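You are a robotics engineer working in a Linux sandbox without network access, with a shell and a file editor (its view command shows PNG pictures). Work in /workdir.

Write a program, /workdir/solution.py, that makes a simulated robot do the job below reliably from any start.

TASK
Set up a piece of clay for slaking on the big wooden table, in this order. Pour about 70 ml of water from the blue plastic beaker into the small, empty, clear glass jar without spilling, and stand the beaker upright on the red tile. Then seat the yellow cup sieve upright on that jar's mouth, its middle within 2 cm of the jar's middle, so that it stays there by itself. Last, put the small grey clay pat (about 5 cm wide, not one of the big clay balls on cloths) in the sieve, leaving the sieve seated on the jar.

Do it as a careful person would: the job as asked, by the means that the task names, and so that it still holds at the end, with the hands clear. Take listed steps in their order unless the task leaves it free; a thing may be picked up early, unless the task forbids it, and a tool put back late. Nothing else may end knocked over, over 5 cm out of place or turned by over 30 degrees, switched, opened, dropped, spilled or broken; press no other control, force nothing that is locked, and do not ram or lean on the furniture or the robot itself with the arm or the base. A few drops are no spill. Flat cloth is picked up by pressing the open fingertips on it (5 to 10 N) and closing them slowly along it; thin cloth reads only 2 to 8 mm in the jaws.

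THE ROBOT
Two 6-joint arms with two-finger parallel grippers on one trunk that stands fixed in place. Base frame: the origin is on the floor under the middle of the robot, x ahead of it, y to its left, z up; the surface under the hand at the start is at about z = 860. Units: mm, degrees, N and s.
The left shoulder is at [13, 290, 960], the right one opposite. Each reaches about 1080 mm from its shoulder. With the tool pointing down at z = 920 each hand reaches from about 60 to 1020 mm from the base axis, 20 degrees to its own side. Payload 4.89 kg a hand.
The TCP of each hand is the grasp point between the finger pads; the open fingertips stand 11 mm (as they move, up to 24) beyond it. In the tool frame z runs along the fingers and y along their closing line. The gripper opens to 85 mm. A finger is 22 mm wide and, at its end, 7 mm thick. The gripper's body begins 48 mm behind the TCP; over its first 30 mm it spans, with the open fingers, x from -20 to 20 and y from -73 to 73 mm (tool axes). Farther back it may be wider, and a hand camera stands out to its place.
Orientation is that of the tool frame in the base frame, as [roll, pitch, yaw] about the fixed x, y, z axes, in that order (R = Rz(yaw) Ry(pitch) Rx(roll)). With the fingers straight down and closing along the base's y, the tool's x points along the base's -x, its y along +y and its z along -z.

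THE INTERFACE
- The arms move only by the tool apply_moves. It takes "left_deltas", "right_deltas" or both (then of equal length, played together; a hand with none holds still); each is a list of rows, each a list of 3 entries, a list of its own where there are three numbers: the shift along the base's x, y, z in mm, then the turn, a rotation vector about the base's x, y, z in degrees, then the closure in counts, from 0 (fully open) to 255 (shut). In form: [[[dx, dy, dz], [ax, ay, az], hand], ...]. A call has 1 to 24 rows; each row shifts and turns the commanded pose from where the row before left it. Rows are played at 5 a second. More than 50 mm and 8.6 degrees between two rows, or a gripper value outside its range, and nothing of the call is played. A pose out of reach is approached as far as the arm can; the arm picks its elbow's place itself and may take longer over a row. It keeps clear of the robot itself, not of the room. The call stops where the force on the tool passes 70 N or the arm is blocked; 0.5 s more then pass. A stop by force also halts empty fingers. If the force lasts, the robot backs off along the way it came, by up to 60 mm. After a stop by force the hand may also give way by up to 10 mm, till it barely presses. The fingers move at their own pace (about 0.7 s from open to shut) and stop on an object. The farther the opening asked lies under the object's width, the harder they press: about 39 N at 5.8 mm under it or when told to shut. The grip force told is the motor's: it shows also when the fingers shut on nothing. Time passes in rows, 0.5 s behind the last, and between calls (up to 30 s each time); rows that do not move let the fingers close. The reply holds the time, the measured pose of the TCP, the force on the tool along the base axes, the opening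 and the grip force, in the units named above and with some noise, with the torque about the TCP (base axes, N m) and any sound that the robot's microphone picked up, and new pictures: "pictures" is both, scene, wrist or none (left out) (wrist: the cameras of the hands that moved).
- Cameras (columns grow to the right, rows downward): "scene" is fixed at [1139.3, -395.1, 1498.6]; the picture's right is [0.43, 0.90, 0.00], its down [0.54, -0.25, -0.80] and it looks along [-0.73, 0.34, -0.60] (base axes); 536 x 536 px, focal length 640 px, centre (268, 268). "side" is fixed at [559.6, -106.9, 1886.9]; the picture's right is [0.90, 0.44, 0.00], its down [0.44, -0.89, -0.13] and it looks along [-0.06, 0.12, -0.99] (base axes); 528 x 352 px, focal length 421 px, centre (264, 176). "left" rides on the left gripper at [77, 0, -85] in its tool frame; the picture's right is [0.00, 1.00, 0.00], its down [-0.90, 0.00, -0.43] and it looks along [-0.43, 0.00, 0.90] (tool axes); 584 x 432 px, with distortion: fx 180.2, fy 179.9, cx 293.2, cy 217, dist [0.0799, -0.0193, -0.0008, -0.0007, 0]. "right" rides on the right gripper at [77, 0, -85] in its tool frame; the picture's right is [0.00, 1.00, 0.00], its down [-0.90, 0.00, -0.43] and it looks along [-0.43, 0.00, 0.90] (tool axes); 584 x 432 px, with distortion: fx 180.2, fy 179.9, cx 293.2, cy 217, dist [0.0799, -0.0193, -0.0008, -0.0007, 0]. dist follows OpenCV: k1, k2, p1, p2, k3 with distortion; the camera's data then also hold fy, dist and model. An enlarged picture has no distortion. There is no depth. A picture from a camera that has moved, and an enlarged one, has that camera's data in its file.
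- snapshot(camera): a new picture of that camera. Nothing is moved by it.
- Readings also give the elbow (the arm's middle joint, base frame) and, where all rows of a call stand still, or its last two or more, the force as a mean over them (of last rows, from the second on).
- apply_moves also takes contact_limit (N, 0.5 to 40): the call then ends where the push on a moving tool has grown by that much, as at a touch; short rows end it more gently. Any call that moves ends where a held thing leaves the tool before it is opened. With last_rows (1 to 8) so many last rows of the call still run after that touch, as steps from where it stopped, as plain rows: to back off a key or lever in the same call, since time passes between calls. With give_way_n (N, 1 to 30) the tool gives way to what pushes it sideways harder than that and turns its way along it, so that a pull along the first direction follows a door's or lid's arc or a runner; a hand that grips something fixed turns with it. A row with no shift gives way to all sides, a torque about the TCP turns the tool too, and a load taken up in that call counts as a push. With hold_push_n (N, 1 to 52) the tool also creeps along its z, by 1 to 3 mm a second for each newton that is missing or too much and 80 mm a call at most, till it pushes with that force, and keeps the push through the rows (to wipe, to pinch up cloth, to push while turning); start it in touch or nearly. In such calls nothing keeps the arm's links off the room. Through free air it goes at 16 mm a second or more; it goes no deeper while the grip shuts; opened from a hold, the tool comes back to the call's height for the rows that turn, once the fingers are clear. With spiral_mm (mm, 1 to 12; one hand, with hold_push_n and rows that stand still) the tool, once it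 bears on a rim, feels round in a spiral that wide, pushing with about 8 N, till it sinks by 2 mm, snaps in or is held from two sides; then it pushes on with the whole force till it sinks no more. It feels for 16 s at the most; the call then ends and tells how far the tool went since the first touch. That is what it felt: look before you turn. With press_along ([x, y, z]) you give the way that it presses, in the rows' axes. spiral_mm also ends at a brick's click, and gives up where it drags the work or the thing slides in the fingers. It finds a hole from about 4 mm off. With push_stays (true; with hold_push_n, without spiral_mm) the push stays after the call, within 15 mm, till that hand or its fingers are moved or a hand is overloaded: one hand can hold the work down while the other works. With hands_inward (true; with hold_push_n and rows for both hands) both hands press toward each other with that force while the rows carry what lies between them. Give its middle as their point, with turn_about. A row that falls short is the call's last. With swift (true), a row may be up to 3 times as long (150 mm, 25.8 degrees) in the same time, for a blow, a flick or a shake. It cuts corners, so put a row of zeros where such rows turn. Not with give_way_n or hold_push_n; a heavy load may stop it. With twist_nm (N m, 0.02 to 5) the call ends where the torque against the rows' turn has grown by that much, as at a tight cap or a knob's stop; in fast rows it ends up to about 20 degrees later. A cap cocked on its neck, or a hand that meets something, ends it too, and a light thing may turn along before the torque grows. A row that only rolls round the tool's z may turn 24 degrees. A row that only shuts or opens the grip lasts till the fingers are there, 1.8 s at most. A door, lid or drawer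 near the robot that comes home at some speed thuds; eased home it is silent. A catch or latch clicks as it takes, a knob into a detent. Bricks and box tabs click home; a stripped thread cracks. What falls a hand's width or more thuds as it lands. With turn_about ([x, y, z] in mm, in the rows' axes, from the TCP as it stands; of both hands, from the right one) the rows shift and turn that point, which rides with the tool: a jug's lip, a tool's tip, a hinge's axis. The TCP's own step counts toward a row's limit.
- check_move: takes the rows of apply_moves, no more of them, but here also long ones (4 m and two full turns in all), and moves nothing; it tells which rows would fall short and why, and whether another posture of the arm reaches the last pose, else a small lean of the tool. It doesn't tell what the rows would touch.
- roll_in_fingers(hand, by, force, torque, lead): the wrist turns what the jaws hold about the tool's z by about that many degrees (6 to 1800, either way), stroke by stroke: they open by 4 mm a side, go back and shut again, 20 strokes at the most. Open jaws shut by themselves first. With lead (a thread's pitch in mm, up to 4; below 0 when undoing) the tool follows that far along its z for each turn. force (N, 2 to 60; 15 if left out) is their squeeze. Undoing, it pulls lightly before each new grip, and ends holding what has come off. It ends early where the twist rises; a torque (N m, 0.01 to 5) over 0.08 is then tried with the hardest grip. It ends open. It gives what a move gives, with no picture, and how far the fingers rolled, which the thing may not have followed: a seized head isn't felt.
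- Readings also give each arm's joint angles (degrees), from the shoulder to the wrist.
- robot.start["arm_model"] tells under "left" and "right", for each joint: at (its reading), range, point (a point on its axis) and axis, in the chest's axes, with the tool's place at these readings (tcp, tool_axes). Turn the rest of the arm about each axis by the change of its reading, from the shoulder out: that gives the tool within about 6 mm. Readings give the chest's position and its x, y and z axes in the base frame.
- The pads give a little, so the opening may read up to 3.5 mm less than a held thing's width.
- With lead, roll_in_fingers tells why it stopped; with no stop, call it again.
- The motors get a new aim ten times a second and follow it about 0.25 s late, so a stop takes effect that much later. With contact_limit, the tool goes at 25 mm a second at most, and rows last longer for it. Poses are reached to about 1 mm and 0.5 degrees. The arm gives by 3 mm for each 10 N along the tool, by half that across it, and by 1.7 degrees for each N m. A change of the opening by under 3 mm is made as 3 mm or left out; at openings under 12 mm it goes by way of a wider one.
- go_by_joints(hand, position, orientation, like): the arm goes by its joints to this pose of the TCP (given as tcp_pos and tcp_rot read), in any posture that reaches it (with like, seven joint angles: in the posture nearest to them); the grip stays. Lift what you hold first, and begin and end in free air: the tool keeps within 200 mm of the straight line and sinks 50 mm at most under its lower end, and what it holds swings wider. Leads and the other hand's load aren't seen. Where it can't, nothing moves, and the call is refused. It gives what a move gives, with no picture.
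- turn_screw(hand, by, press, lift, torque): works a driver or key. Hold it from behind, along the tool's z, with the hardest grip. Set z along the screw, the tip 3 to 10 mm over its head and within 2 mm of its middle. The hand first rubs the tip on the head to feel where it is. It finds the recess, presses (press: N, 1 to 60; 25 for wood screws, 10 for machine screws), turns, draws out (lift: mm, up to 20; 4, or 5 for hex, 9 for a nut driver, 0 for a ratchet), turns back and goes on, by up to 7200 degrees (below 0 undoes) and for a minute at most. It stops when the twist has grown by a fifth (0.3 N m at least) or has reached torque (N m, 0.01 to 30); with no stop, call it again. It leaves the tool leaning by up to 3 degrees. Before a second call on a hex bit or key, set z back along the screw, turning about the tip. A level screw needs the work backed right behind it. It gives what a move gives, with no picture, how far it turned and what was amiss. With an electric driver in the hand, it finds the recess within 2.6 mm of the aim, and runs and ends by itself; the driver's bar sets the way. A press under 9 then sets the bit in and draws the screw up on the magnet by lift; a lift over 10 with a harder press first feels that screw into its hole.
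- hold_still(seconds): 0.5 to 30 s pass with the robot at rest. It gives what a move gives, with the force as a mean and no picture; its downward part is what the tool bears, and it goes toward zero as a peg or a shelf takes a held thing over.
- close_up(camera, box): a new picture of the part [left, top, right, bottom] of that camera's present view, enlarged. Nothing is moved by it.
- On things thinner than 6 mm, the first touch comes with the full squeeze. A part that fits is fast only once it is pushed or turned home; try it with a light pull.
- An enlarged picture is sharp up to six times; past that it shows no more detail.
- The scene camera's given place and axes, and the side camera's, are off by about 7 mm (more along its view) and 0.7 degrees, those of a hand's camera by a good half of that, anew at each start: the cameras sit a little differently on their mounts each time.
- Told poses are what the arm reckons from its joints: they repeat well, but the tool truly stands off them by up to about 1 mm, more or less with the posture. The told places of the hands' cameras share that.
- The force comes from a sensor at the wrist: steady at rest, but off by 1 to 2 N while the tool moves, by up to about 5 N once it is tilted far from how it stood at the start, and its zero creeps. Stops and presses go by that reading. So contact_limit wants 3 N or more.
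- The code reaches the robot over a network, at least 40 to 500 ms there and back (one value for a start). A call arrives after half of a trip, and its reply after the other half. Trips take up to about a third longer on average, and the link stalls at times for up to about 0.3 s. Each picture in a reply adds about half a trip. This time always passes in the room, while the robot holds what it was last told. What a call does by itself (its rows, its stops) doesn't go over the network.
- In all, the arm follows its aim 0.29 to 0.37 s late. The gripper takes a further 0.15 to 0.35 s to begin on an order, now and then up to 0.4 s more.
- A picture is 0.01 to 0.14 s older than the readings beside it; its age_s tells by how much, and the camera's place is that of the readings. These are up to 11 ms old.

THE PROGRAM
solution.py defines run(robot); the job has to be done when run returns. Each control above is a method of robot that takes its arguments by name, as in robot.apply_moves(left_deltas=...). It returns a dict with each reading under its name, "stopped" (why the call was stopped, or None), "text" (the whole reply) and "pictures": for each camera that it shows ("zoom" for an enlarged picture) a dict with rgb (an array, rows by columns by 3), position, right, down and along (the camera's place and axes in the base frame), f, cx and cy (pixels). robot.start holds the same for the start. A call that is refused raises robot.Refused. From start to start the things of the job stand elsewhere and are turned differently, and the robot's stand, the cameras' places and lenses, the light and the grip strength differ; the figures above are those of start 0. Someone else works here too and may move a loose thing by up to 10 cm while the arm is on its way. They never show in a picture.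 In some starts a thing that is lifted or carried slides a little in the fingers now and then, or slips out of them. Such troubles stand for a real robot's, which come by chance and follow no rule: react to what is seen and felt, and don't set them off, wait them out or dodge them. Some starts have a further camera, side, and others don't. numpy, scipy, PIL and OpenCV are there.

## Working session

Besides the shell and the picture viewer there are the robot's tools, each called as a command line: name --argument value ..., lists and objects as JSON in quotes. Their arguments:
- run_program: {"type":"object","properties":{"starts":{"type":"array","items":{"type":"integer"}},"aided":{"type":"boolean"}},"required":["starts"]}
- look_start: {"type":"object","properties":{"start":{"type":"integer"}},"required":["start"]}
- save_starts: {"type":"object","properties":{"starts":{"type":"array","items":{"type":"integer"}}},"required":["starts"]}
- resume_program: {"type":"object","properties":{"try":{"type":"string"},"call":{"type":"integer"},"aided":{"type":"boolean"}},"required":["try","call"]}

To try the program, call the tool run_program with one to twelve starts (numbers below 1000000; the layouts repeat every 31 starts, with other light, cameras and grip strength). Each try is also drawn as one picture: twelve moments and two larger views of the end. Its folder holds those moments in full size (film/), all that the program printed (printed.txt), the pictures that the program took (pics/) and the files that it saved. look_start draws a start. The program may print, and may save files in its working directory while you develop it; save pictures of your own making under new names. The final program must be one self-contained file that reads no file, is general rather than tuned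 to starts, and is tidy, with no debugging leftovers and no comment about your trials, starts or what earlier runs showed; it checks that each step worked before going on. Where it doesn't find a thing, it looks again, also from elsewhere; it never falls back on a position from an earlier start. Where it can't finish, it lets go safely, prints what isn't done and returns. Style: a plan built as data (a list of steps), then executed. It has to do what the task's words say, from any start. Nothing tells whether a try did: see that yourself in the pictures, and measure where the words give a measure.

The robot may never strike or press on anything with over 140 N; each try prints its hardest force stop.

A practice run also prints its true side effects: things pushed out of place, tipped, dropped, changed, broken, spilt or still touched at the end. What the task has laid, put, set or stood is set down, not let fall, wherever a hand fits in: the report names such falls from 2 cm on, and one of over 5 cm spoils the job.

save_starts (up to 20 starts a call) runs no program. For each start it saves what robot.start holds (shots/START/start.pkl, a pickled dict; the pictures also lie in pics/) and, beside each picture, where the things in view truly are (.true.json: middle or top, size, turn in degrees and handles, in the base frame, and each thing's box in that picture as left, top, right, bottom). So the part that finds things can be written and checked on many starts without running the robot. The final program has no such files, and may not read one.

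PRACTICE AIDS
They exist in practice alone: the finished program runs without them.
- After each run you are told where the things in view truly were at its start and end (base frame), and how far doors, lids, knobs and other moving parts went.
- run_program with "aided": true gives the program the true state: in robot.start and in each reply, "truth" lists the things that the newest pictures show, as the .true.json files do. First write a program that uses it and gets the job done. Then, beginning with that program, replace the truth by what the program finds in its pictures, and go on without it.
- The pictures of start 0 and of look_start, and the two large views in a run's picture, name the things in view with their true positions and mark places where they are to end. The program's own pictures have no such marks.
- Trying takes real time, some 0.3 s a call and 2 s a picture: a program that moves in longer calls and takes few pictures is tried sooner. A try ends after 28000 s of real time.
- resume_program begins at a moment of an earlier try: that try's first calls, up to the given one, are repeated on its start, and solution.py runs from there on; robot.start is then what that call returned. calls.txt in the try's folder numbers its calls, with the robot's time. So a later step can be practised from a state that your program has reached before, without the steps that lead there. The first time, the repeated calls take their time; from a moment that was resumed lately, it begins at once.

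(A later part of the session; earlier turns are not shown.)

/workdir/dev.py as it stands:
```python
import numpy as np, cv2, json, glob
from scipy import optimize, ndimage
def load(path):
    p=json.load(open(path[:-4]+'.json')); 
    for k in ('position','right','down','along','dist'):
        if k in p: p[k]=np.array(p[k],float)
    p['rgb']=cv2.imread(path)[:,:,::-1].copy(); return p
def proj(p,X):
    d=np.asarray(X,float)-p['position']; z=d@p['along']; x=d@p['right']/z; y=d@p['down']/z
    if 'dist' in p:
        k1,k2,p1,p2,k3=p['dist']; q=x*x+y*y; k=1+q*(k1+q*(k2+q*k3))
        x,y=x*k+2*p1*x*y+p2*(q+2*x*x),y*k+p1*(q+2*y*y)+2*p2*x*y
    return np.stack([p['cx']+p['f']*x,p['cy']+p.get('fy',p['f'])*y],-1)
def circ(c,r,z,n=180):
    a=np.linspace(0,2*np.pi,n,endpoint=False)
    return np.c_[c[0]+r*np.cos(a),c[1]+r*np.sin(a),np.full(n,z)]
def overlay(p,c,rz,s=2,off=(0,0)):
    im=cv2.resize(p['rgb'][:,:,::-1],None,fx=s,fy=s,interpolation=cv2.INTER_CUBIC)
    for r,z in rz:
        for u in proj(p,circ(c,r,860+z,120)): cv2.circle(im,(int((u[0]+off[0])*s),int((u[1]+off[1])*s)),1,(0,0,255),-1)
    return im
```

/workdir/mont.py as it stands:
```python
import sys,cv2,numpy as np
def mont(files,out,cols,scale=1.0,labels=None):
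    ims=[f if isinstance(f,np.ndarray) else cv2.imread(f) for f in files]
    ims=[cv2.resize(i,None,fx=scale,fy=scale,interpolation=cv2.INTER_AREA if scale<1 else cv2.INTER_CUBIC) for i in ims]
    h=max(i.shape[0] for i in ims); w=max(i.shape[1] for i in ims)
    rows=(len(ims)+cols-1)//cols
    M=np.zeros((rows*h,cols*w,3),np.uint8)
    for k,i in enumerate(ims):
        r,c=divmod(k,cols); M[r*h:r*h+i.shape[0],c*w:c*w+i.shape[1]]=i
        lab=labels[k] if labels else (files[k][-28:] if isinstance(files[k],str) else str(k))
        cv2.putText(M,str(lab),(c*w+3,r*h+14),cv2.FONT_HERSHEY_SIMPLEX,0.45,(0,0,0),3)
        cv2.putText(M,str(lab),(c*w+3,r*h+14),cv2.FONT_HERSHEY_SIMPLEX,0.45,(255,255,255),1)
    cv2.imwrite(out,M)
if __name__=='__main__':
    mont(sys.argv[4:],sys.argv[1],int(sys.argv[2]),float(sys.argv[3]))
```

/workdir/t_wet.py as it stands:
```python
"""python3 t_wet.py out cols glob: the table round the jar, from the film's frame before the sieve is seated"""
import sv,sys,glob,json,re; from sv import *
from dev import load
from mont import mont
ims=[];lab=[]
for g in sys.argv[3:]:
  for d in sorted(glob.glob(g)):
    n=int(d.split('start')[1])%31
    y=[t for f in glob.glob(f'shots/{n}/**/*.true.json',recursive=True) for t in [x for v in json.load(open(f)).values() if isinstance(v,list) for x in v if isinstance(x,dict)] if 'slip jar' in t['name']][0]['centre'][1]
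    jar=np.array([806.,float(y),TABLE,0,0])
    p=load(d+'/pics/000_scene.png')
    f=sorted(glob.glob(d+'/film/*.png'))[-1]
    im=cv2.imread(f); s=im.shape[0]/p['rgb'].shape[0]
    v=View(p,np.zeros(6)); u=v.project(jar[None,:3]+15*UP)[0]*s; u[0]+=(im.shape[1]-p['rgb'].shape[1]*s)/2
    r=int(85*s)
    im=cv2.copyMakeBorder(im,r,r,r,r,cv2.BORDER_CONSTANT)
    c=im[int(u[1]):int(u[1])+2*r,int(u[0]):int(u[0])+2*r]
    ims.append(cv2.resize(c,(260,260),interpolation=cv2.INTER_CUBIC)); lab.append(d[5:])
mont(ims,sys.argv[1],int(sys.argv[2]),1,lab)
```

run_program --starts '[131,140,141,142,143,144,145,146,147,148,149,150]'

```text
start 131: the program ran to its end; ended at 336 s after 248 calls; force stops 0; side effects: none; picture: runs/028_start131/film.png
truly, at the start (base frame, mm): empty casting beaker middle [600.0, -118.0, 910.0], turned -52.0 degrees; slip jar middle [806.0, -15.0, 889.0], turned 180.0 degrees; glazed tile middle [273.0, 1.0, 864.0], turned -163.0 degrees; cup sieve middle [450.0, 200.0, 883.0], turned 180.0 degrees; clay pat middle [557.0, 161.0, 874.0], turned 154.0 degrees; clay ball middle [561.0, -414.0, 958.0]; window side turntable plate middle [578.0, -394.0, 911.0], turned to 0.0 degrees (shut 0.0, open 360.0); calico cloth middle [569.0, -410.0, 921.0], its own corners [[753.0, -359.0, 911.0], [518.0, -231.0, 915.0], [406.0, -452.0, 882.0], [622.0, -566.0, 876.0]], 100% lying open; window side turntable middle [578.0, -394.0, 879.0], turned 180.0 degrees
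truly, at the end (base frame, mm): empty casting beaker middle [273.0, 0.0, 919.0], turned 15.0 degrees; slip jar middle [806.0, -15.0, 889.0], turned 180.0 degrees; glazed tile middle [273.0, 1.0, 864.0], turned -163.0 degrees; cup sieve middle [806.0, -15.0, 941.0], turned 173.0 degrees; clay pat middle [800.0, -10.0, 936.0], turned -103.0 degrees; paint palette middle [370.0, 600.0, 867.0], turned -156.0 degrees; bisque bowl middle [350.0, 750.0, 891.0], turned 160.0 degrees
truly, parts that move: window side turntable plate turns from 0 (shut) to 360 (open) degrees: 0 at the start, 0 to 0 on the way, 0 at the end
Could not yet pour 70 ml into the jar: the beaker has slid in the fingers
About 69 ml have gone into the jar.
Could not yet put the pat in the sieve: stopped in row 4 (right hand): the held thing left the tool; the commanded pose is now the measured one
All steps are done.

start 140: the program ran to its end; ended at 322 s after 203 calls; force stops 0; side effects: none; picture: runs/028_start140/film.png
truly, at the start (base frame, mm): empty casting beaker middle [313.0, -196.0, 910.0], turned 157.0 degrees; slip jar middle [806.0, -115.0, 889.0], turned 180.0 degrees; glazed tile middle [278.0, 145.0, 864.0], turned 82.0 degrees; cup sieve middle [450.0, 100.0, 883.0], turned 180.0 degrees; clay pat middle [425.0, -31.0, 874.0], turned -61.0 degrees; clay ball middle [561.0, -514.0, 958.0]; window side turntable plate middle [578.0, -494.0, 911.0], turned to 0.0 degrees (shut 0.0, open 360.0); calico cloth middle [569.0, -510.0, 921.0], its own corners [[753.0, -459.0, 911.0], [518.0, -331.0, 915.0], [406.0, -552.0, 882.0], [622.0, -666.0, 876.0]], 100% lying open; window side turntable middle [578.0, -494.0, 879.0], turned 180.0 degrees
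truly, at the end (base frame, mm): empty casting beaker middle [279.0, 144.0, 919.0], turned 160.0 degrees; slip jar middle [806.0, -116.0, 889.0], turned 180.0 degrees; glazed tile middle [278.0, 145.0, 864.0], turned 82.0 degrees; cup sieve middle [805.0, -116.0, 941.0], turned -97.0 degrees; clay pat middle [800.0, -115.0, 936.0], turned -151.0 degrees; bisque bowl middle [350.0, 650.0, 891.0], turned 160.0 degrees; paint palette middle [370.0, 500.0, 867.0], turned -156.0 degrees; paint brush middle [370.0, 760.0, 864.0], turned -171.0 degrees; underglaze pen middle [370.0, 785.0, 864.0], turned 179.0 degrees
truly, parts that move: window side turntable plate turns from 0 (shut) to 360 (open) degrees: 0 at the start, 0 to 0 on the way, 0 at the end
About 70 ml have gone into the jar.
All steps are done.

start 141: the program ran to its end; ended at 284 s after 202 calls; force stops 0; side effects: none; picture: runs/028_start141/film.png
truly, at the start (base frame, mm): empty casting beaker middle [561.0, -176.0, 910.0], turned -8.0 degrees; slip jar middle [806.0, -65.0, 889.0], turned 180.0 degrees; glazed tile middle [234.0, -188.0, 864.0], turned 144.0 degrees; cup sieve middle [450.0, 150.0, 883.0], turned 180.0 degrees; clay pat middle [568.0, 206.0, 874.0], turned 156.0 degrees; clay ball middle [561.0, -464.0, 958.0]; window side turntable plate middle [578.0, -444.0, 911.0], turned to 0.0 degrees (shut 0.0, open 360.0); calico cloth middle [569.0, -460.0, 921.0], its own corners [[753.0, -409.0, 911.0], [518.0, -281.0, 915.0], [406.0, -502.0, 882.0], [622.0, -616.0, 876.0]], 100% lying open; window side turntable middle [578.0, -444.0, 879.0], turned 180.0 degrees
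truly, at the end (base frame, mm): empty casting beaker middle [235.0, -188.0, 919.0], turned 98.0 degrees; slip jar middle [806.0, -65.0, 889.0], turned 180.0 degrees; glazed tile middle [234.0, -188.0, 864.0], turned 144.0 degrees; cup sieve middle [805.0, -65.0, 941.0], turned 177.0 degrees; clay pat middle [803.0, -65.0, 936.0], turned 156.0 degrees; bisque bowl middle [350.0, 700.0, 891.0], turned 160.0 degrees; paint palette middle [370.0, 550.0, 867.0], turned -156.0 degrees; paint brush middle [370.0, 810.0, 864.0], turned -171.0 degrees; underglaze pen middle [370.0, 835.0, 864.0], turned 179.0 degrees
truly, parts that move: window side turntable plate turns from 0 (shut) to 360 (open) degrees: 0 at the start, 0 to 0 on the way, 0 at the end
About 69 ml have gone into the jar.
All steps are done.

start 142: the program ran to its end; ended at 306 s after 205 calls; force stops 0; side effects: none; picture: runs/028_start142/film.png
truly, at the start (base frame, mm): empty casting beaker middle [531.0, -81.0, 910.0], turned 94.0 degrees; slip jar middle [806.0, -115.0, 889.0], turned 180.0 degrees; glazed tile middle [326.0, 60.0, 864.0], turned 25.0 degrees; cup sieve middle [450.0, 100.0, 883.0], turned 180.0 degrees; clay pat middle [578.0, 15.0, 874.0], turned -117.0 degrees; clay ball middle [561.0, -514.0, 958.0]; window side turntable plate middle [578.0, -494.0, 911.0], turned to 0.0 degrees (shut 0.0, open 360.0); calico cloth middle [569.0, -510.0, 921.0], its own corners [[753.0, -459.0, 911.0], [518.0, -331.0, 915.0], [406.0, -552.0, 882.0], [622.0, -666.0, 876.0]], 100% lying open; window side turntable middle [578.0, -494.0, 879.0], turned 180.0 degrees; paint palette middle [370.0, 500.0, 867.0], turned -156.0 degrees
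truly, at the end (base frame, mm): empty casting beaker middle [326.0, 60.0, 919.0], turned -146.0 degrees; slip jar middle [806.0, -115.0, 889.0], turned 180.0 degrees; glazed tile middle [326.0, 60.0, 864.0], turned 25.0 degrees; cup sieve middle [805.0, -115.0, 941.0], turned 43.0 degrees; clay pat middle [801.0, -111.0, 936.0], turned -88.0 degrees; bisque bowl middle [350.0, 650.0, 891.0], turned 160.0 degrees; paint palette middle [370.0, 500.0, 867.0], turned -156.0 degrees; paint brush middle [370.0, 760.0, 864.0], turned -171.0 degrees; underglaze pen middle [370.0, 785.0, 864.0], turned 179.0 degrees
truly, parts that move: window side turntable plate turns from 0 (shut) to 360 (open) degrees: 0 at the start, 0 to 0 on the way, 0 at the end
About 71 ml have gone into the jar.
All steps are done.

start 143: the program ran to its end; ended at 266 s after 186 calls; force stops 0; side effects: none; picture: runs/028_start143/film.png
truly, at the start (base frame, mm): empty casting beaker middle [620.0, -133.0, 910.0], turned 15.0 degrees; slip jar middle [806.0, -115.0, 889.0], turned 180.0 degrees; glazed tile middle [476.0, -94.0, 864.0], turned -47.0 degrees; cup sieve middle [450.0, 100.0, 883.0], turned 180.0 degrees; clay pat middle [658.0, 199.0, 874.0], turned -79.0 degrees; paint palette middle [370.0, 500.0, 867.0], turned -156.0 degrees
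truly, at the end (base frame, mm): empty casting beaker middle [476.0, -94.0, 919.0], turned 0.0 degrees; slip jar middle [806.0, -115.0, 889.0], turned 180.0 degrees; glazed tile middle [476.0, -94.0, 864.0], turned -47.0 degrees; cup sieve middle [805.0, -117.0, 941.0], turned 91.0 degrees; clay pat middle [808.0, -122.0, 936.0], turned 104.0 degrees; bisque bowl middle [350.0, 650.0, 891.0], turned 160.0 degrees; paint palette middle [370.0, 500.0, 867.0], turned -156.0 degrees; paint brush middle [370.0, 760.0, 864.0], turned -171.0 degrees; underglaze pen middle [370.0, 785.0, 864.0], turned 179.0 degrees
truly, parts that move: window side turntable plate turns from 0 (shut) to 360 (open) degrees: 0 at the start, 0 to 0 on the way, 0 at the end
About 70 ml have gone into the jar.
All steps are done.

start 144: the program ran to its end; ended at 253 s after 187 calls; force stops 0; side effects: none; picture: runs/028_start144/film.png
truly, at the start (base frame, mm): empty casting beaker middle [473.0, -65.0, 910.0], turned 63.0 degrees; slip jar middle [805.0, -165.0, 889.0], turned 180.0 degrees; glazed tile middle [240.0, 65.0, 864.0], turned 150.0 degrees; cup sieve middle [450.0, 50.0, 883.0], turned 180.0 degrees; clay pat middle [640.0, -144.0, 874.0], turned 98.0 degrees; clay ball middle [561.0, -564.0, 958.0]; window side turntable plate middle [578.0, -544.0, 911.0], turned to 0.0 degrees (shut 0.0, open 360.0); calico cloth middle [569.0, -560.0, 921.0], its own corners [[753.0, -509.0, 911.0], [518.0, -381.0, 915.0], [406.0, -602.0, 882.0], [622.0, -716.0, 876.0]], 100% lying open; window side turntable middle [578.0, -544.0, 879.0], turned 180.0 degrees
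truly, at the end (base frame, mm): empty casting beaker middle [240.0, 65.0, 919.0], turned 119.0 degrees; slip jar middle [805.0, -165.0, 889.0], turned 180.0 degrees; glazed tile middle [240.0, 65.0, 864.0], turned 150.0 degrees; cup sieve middle [807.0, -167.0, 941.0], turned 60.0 degrees; clay pat middle [811.0, -169.0, 936.0], turned 80.0 degrees; bisque bowl middle [350.0, 600.0, 891.0], turned 160.0 degrees; paint brush middle [370.0, 710.0, 864.0], turned -171.0 degrees; underglaze pen middle [370.0, 735.0, 864.0], turned 179.0 degrees; paint palette middle [370.0, 450.0, 867.0], turned -156.0 degrees
truly, parts that move: window side turntable plate turns from 0 (shut) to 360 (open) degrees: 0 at the start, 0 to 0 on the way, 0 at the end
About 67 ml have gone into the jar.
All steps are done.

start 145: the program ran to its end; ended at 298 s after 186 calls; force stops 0; side effects: none; picture: runs/028_start145/film.png
truly, at the start (base frame, mm): empty casting beaker middle [566.0, -63.0, 910.0], turned -127.0 degrees; slip jar middle [806.0, -115.0, 889.0], turned 180.0 degrees; glazed tile middle [254.0, -199.0, 864.0], turned -91.0 degrees; cup sieve middle [450.0, 100.0, 883.0], turned 180.0 degrees; clay pat middle [717.0, 163.0, 874.0], turned -134.0 degrees; clay ball middle [561.0, -514.0, 958.0]; window side turntable plate middle [578.0, -494.0, 911.0], turned to 0.0 degrees (shut 0.0, open 360.0); calico cloth middle [569.0, -510.0, 921.0], its own corners [[753.0, -459.0, 911.0], [518.0, -331.0, 915.0], [406.0, -552.0, 882.0], [622.0, -666.0, 876.0]], 100% lying open; window side turntable middle [578.0, -494.0, 879.0], turned 180.0 degrees
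truly, at the end (base frame, mm): empty casting beaker middle [253.0, -198.0, 919.0], turned -6.0 degrees; slip jar middle [806.0, -115.0, 889.0], turned 180.0 degrees; glazed tile middle [254.0, -199.0, 864.0], turned -91.0 degrees; cup sieve middle [805.0, -113.0, 941.0], turned 128.0 degrees; clay pat middle [806.0, -107.0, 936.0], turned -134.0 degrees; bisque bowl middle [350.0, 650.0, 891.0], turned 160.0 degrees; paint palette middle [370.0, 500.0, 867.0], turned -156.0 degrees; paint brush middle [370.0, 760.0, 864.0], turned -171.0 degrees; underglaze pen middle [370.0, 785.0, 864.0], turned 179.0 degrees
truly, parts that move: window side turntable plate turns from 0 (shut) to 360 (open) degrees: 0 at the start, 0 to 0 on the way, 0 at the end
About 71 ml have gone into the jar.
All steps are done.

start 146: the program ran to its end; ended at 375 s after 265 calls; force stops 0; side effects: none; picture: runs/028_start146/film.png
truly, at the start (base frame, mm): empty casting beaker middle [312.0, 48.0, 910.0], turned 112.0 degrees; slip jar middle [806.0, -65.0, 889.0], turned 180.0 degrees; glazed tile middle [563.0, -31.0, 864.0], turned -108.0 degrees; cup sieve middle [450.0, 150.0, 883.0], turned 180.0 degrees; clay pat middle [724.0, 63.0, 874.0], turned -114.0 degrees; clay ball middle [561.0, -464.0, 958.0]
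truly, at the end (base frame, mm): empty casting beaker middle [562.0, -30.0, 919.0], turned -46.0 degrees; slip jar middle [806.0, -65.0, 889.0], turned 180.0 degrees; glazed tile middle [563.0, -31.0, 864.0], turned -108.0 degrees; cup sieve middle [804.0, -65.0, 941.0], turned -68.0 degrees; clay pat middle [806.0, -73.0, 936.0], turned -57.0 degrees; bisque bowl middle [350.0, 700.0, 891.0], turned 160.0 degrees; paint palette middle [370.0, 550.0, 867.0], turned -156.0 degrees; paint brush middle [370.0, 810.0, 864.0], turned -171.0 degrees; underglaze pen middle [370.0, 835.0, 864.0], turned 179.0 degrees
truly, parts that move: window side turntable plate turns from 0 (shut) to 360 (open) degrees: 0 at the start, 0 to 0 on the way, 0 at the end
Could not yet pour 70 ml into the jar: the beaker has slid in the fingers
About 69 ml have gone into the jar.
Could not yet seat the sieve on the jar: the sieve has slid in the fingers
All steps are done.

start 147: the program ran to its end; ended at 259 s after 187 calls; force stops 0; side effects: none; picture: runs/028_start147/film.png
truly, at the start (base frame, mm): empty casting beaker middle [268.0, -115.0, 910.0], turned -41.0 degrees; slip jar middle [806.0, -115.0, 889.0], turned 180.0 degrees; glazed tile middle [494.0, -32.0, 864.0], turned -92.0 degrees; cup sieve middle [450.0, 100.0, 883.0], turned 180.0 degrees; clay pat middle [613.0, -191.0, 874.0], turned 117.0 degrees; clay ball middle [561.0, -514.0, 958.0]; window side turntable plate middle [578.0, -494.0, 911.0], turned to 0.0 degrees (shut 0.0, open 360.0); calico cloth middle [569.0, -510.0, 921.0], its own corners [[753.0, -459.0, 911.0], [518.0, -331.0, 915.0], [406.0, -552.0, 882.0], [622.0, -666.0, 876.0]], 100% lying open; window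 side turntable middle [578.0, -494.0, 879.0], turned 180.0 degrees
truly, at the end (base frame, mm): empty casting beaker middle [497.0, -35.0, 919.0], turned -33.0 degrees; slip jar middle [806.0, -115.0, 889.0], turned 180.0 degrees; glazed tile middle [494.0, -32.0, 864.0], turned -92.0 degrees; cup sieve middle [806.0, -116.0, 941.0], turned -68.0 degrees; clay pat middle [812.0, -120.0, 936.0], turned 71.0 degrees; bisque bowl middle [350.0, 650.0, 891.0], turned 160.0 degrees; paint palette middle [370.0, 500.0, 867.0], turned -156.0 degrees; paint brush middle [370.0, 760.0, 864.0], turned -171.0 degrees; underglaze pen middle [370.0, 785.0, 864.0], turned 179.0 degrees
truly, parts that move: window side turntable plate turns from 0 (shut) to 360 (open) degrees: 0 at the start, 0 to 0 on the way, 0 at the end
About 71 ml have gone into the jar.
All steps are done.

start 148: the program ran to its end; ended at 272 s after 202 calls; force stops 0; side effects: none; picture: runs/028_start148/film.png
truly, at the start (base frame, mm): empty casting beaker middle [497.0, -127.0, 910.0], turned 180.0 degrees; slip jar middle [806.0, -115.0, 889.0], turned 180.0 degrees; glazed tile middle [333.0, -150.0, 864.0], turned 160.0 degrees; cup sieve middle [450.0, 100.0, 883.0], turned 180.0 degrees; clay pat middle [652.0, -101.0, 874.0], turned -6.0 degrees; clay ball middle [561.0, -514.0, 958.0]; window side turntable plate middle [578.0, -494.0, 911.0], turned to 0.0 degrees (shut 0.0, open 360.0); calico cloth middle [569.0, -510.0, 921.0], its own corners [[753.0, -459.0, 911.0], [518.0, -331.0, 915.0], [406.0, -552.0, 882.0], [622.0, -666.0, 876.0]], 100% lying open; window side turntable middle [578.0, -494.0, 879.0], turned 180.0 degrees
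truly, at the end (base frame, mm): empty casting beaker middle [334.0, -150.0, 919.0], turned 165.0 degrees; slip jar middle [806.0, -115.0, 889.0], turned 180.0 degrees; glazed tile middle [333.0, -150.0, 864.0], turned 160.0 degrees; cup sieve middle [805.0, -114.0, 941.0], turned 46.0 degrees; clay pat middle [812.0, -114.0, 936.0], turned -38.0 degrees; bisque bowl middle [350.0, 650.0, 891.0], turned 160.0 degrees; paint palette middle [370.0, 500.0, 867.0], turned -156.0 degrees
truly, parts that move: window side turntable plate turns from 0 (shut) to 360 (open) degrees: 0 at the start, 0 to 0 on the way, 0 at the end
About 68 ml have gone into the jar.
All steps are done.

start 149: the program ran to its end; ended at 255 s after 186 calls; force stops 0; side effects: none; picture: runs/028_start149/film.png
truly, at the start (base frame, mm): empty casting beaker middle [655.0, -198.0, 910.0], turned -89.0 degrees; slip jar middle [806.0, -115.0, 889.0], turned 180.0 degrees; glazed tile middle [252.0, -99.0, 864.0], turned -3.0 degrees; cup sieve middle [450.0, 100.0, 883.0], turned 180.0 degrees; clay pat middle [659.0, 6.0, 874.0], turned -85.0 degrees; clay ball middle [561.0, -514.0, 958.0]; window side turntable plate middle [578.0, -494.0, 911.0], turned to 0.0 degrees (shut 0.0, open 360.0); calico cloth middle [569.0, -510.0, 921.0], its own corners [[753.0, -459.0, 911.0], [518.0, -331.0, 915.0], [406.0, -552.0, 882.0], [622.0, -666.0, 876.0]], 100% lying open; window side turntable middle [578.0, -494.0, 879.0], turned 180.0 degrees
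truly, at the end (base frame, mm): empty casting beaker middle [253.0, -99.0, 919.0], turned -89.0 degrees; slip jar middle [806.0, -115.0, 889.0], turned 180.0 degrees; glazed tile middle [252.0, -99.0, 864.0], turned -3.0 degrees; cup sieve middle [805.0, -116.0, 941.0], turned 120.0 degrees; clay pat middle [801.0, -108.0, 936.0], turned -90.0 degrees; bisque bowl middle [350.0, 650.0, 891.0], turned 160.0 degrees; paint palette middle [370.0, 500.0, 867.0], turned -156.0 degrees
truly, parts that move: window side turntable plate turns from 0 (shut) to 360 (open) degrees: 0 at the start, 0 to 0 on the way, 0 at the end
About 70 ml have gone into the jar.
All steps are done.

start 150: the program ran to its end; ended at 346 s after 186 calls; force stops 0; side effects: none; picture: runs/028_start150/film.png
truly, at the start (base frame, mm): empty casting beaker middle [425.0, -214.0, 910.0], turned 123.0 degrees; slip jar middle [805.0, -165.0, 889.0], turned 180.0 degrees; glazed tile middle [257.0, 11.0, 864.0], turned 39.0 degrees; cup sieve middle [450.0, 50.0, 883.0], turned 180.0 degrees; clay pat middle [774.0, 2.0, 874.0], turned 52.0 degrees; clay ball middle [561.0, -564.0, 958.0]; window side turntable plate middle [578.0, -544.0, 911.0], turned to 0.0 degrees (shut 0.0, open 360.0); calico cloth middle [569.0, -560.0, 921.0], its own corners [[753.0, -509.0, 911.0], [518.0, -381.0, 915.0], [406.0, -602.0, 882.0], [622.0, -716.0, 876.0]], 100% lying open; window side turntable middle [578.0, -544.0, 879.0], turned 180.0 degrees
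truly, at the end (base frame, mm): empty casting beaker middle [257.0, 10.0, 919.0], turned 172.0 degrees; slip jar middle [805.0, -165.0, 889.0], turned 180.0 degrees; glazed tile middle [257.0, 11.0, 864.0], turned 39.0 degrees; cup sieve middle [804.0, -164.0, 941.0], turned 20.0 degrees; clay pat middle [809.0, -167.0, 936.0], turned 21.0 degrees; bisque bowl middle [350.0, 600.0, 891.0], turned 160.0 degrees; paint brush middle [370.0, 710.0, 864.0], turned -171.0 degrees; underglaze pen middle [370.0, 735.0, 864.0], turned 179.0 degrees; paint palette middle [370.0, 450.0, 867.0], turned -156.0 degrees
truly, parts that move: window side turntable plate turns from 0 (shut) to 360 (open) degrees: 0 at the start, 0 to 0 on the way, 0 at the end
About 70 ml have gone into the jar.
All steps are done.
```

```bash
cd /workdir && python3 mont.py /tmp/end28.png 4 0.6 $(for d in runs/028_*; do ls $d/film/*.png | tail -1; done) && python3 t_wet.py /tmp/wet28.png 4 'runs/028*' && python3 t_jar.py /tmp/jar28.png 028_start131:-15 028_start140:-115 028_start141:-65 028_start142:-115 028_start143:-115 028_start144:-165 028_start145:-115 028_start146:-65 028_start147:-115 028_start148:-115 028_start149:-115 028_start150:-165 && python3 -c "
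import cv2;i=cv2.imread('/tmp/jar28.png');cv2.imwrite('/tmp/jar28.png',cv2.resize(i,None,fx=.8,fy=.8,interpolation=cv2.INTER_AREA))"
```

```text
runs/028_start131 [('074', 0.44, 230), ('192', 0.34, 222)]
runs/028_start140 [('076', 0.39, 229), ('155', 0.4, 220)]
runs/028_start141 [('075', 0.37, 230), ('169', 0.31, 224)]
runs/028_start142 [('075', 0.77, 229), ('175', 0.68, 222)]
runs/028_start143 [('072', 0.87, 195), ('150', 0.66, 178)]
runs/028_start144 [('074', 0.57, 234), ('153', 0.28, 177)]
runs/028_start145 [('076', 0.65, 228), ('154', 0.37, 220)]
runs/028_start146 [('110', 0.74, 231), ('239', 0.61, 178)]
runs/028_start147 [('074', 0.37, 229), ('154', 0.5, 221)]
runs/028_start148 [('073', 0.82, 195), ('152', 0.62, 176)]
runs/028_start149 [('072', 0.42, 195), ('151', 0.48, 177)]
runs/028_start150 [('074', 0.33, 228), ('155', 0.68, 223)]
```

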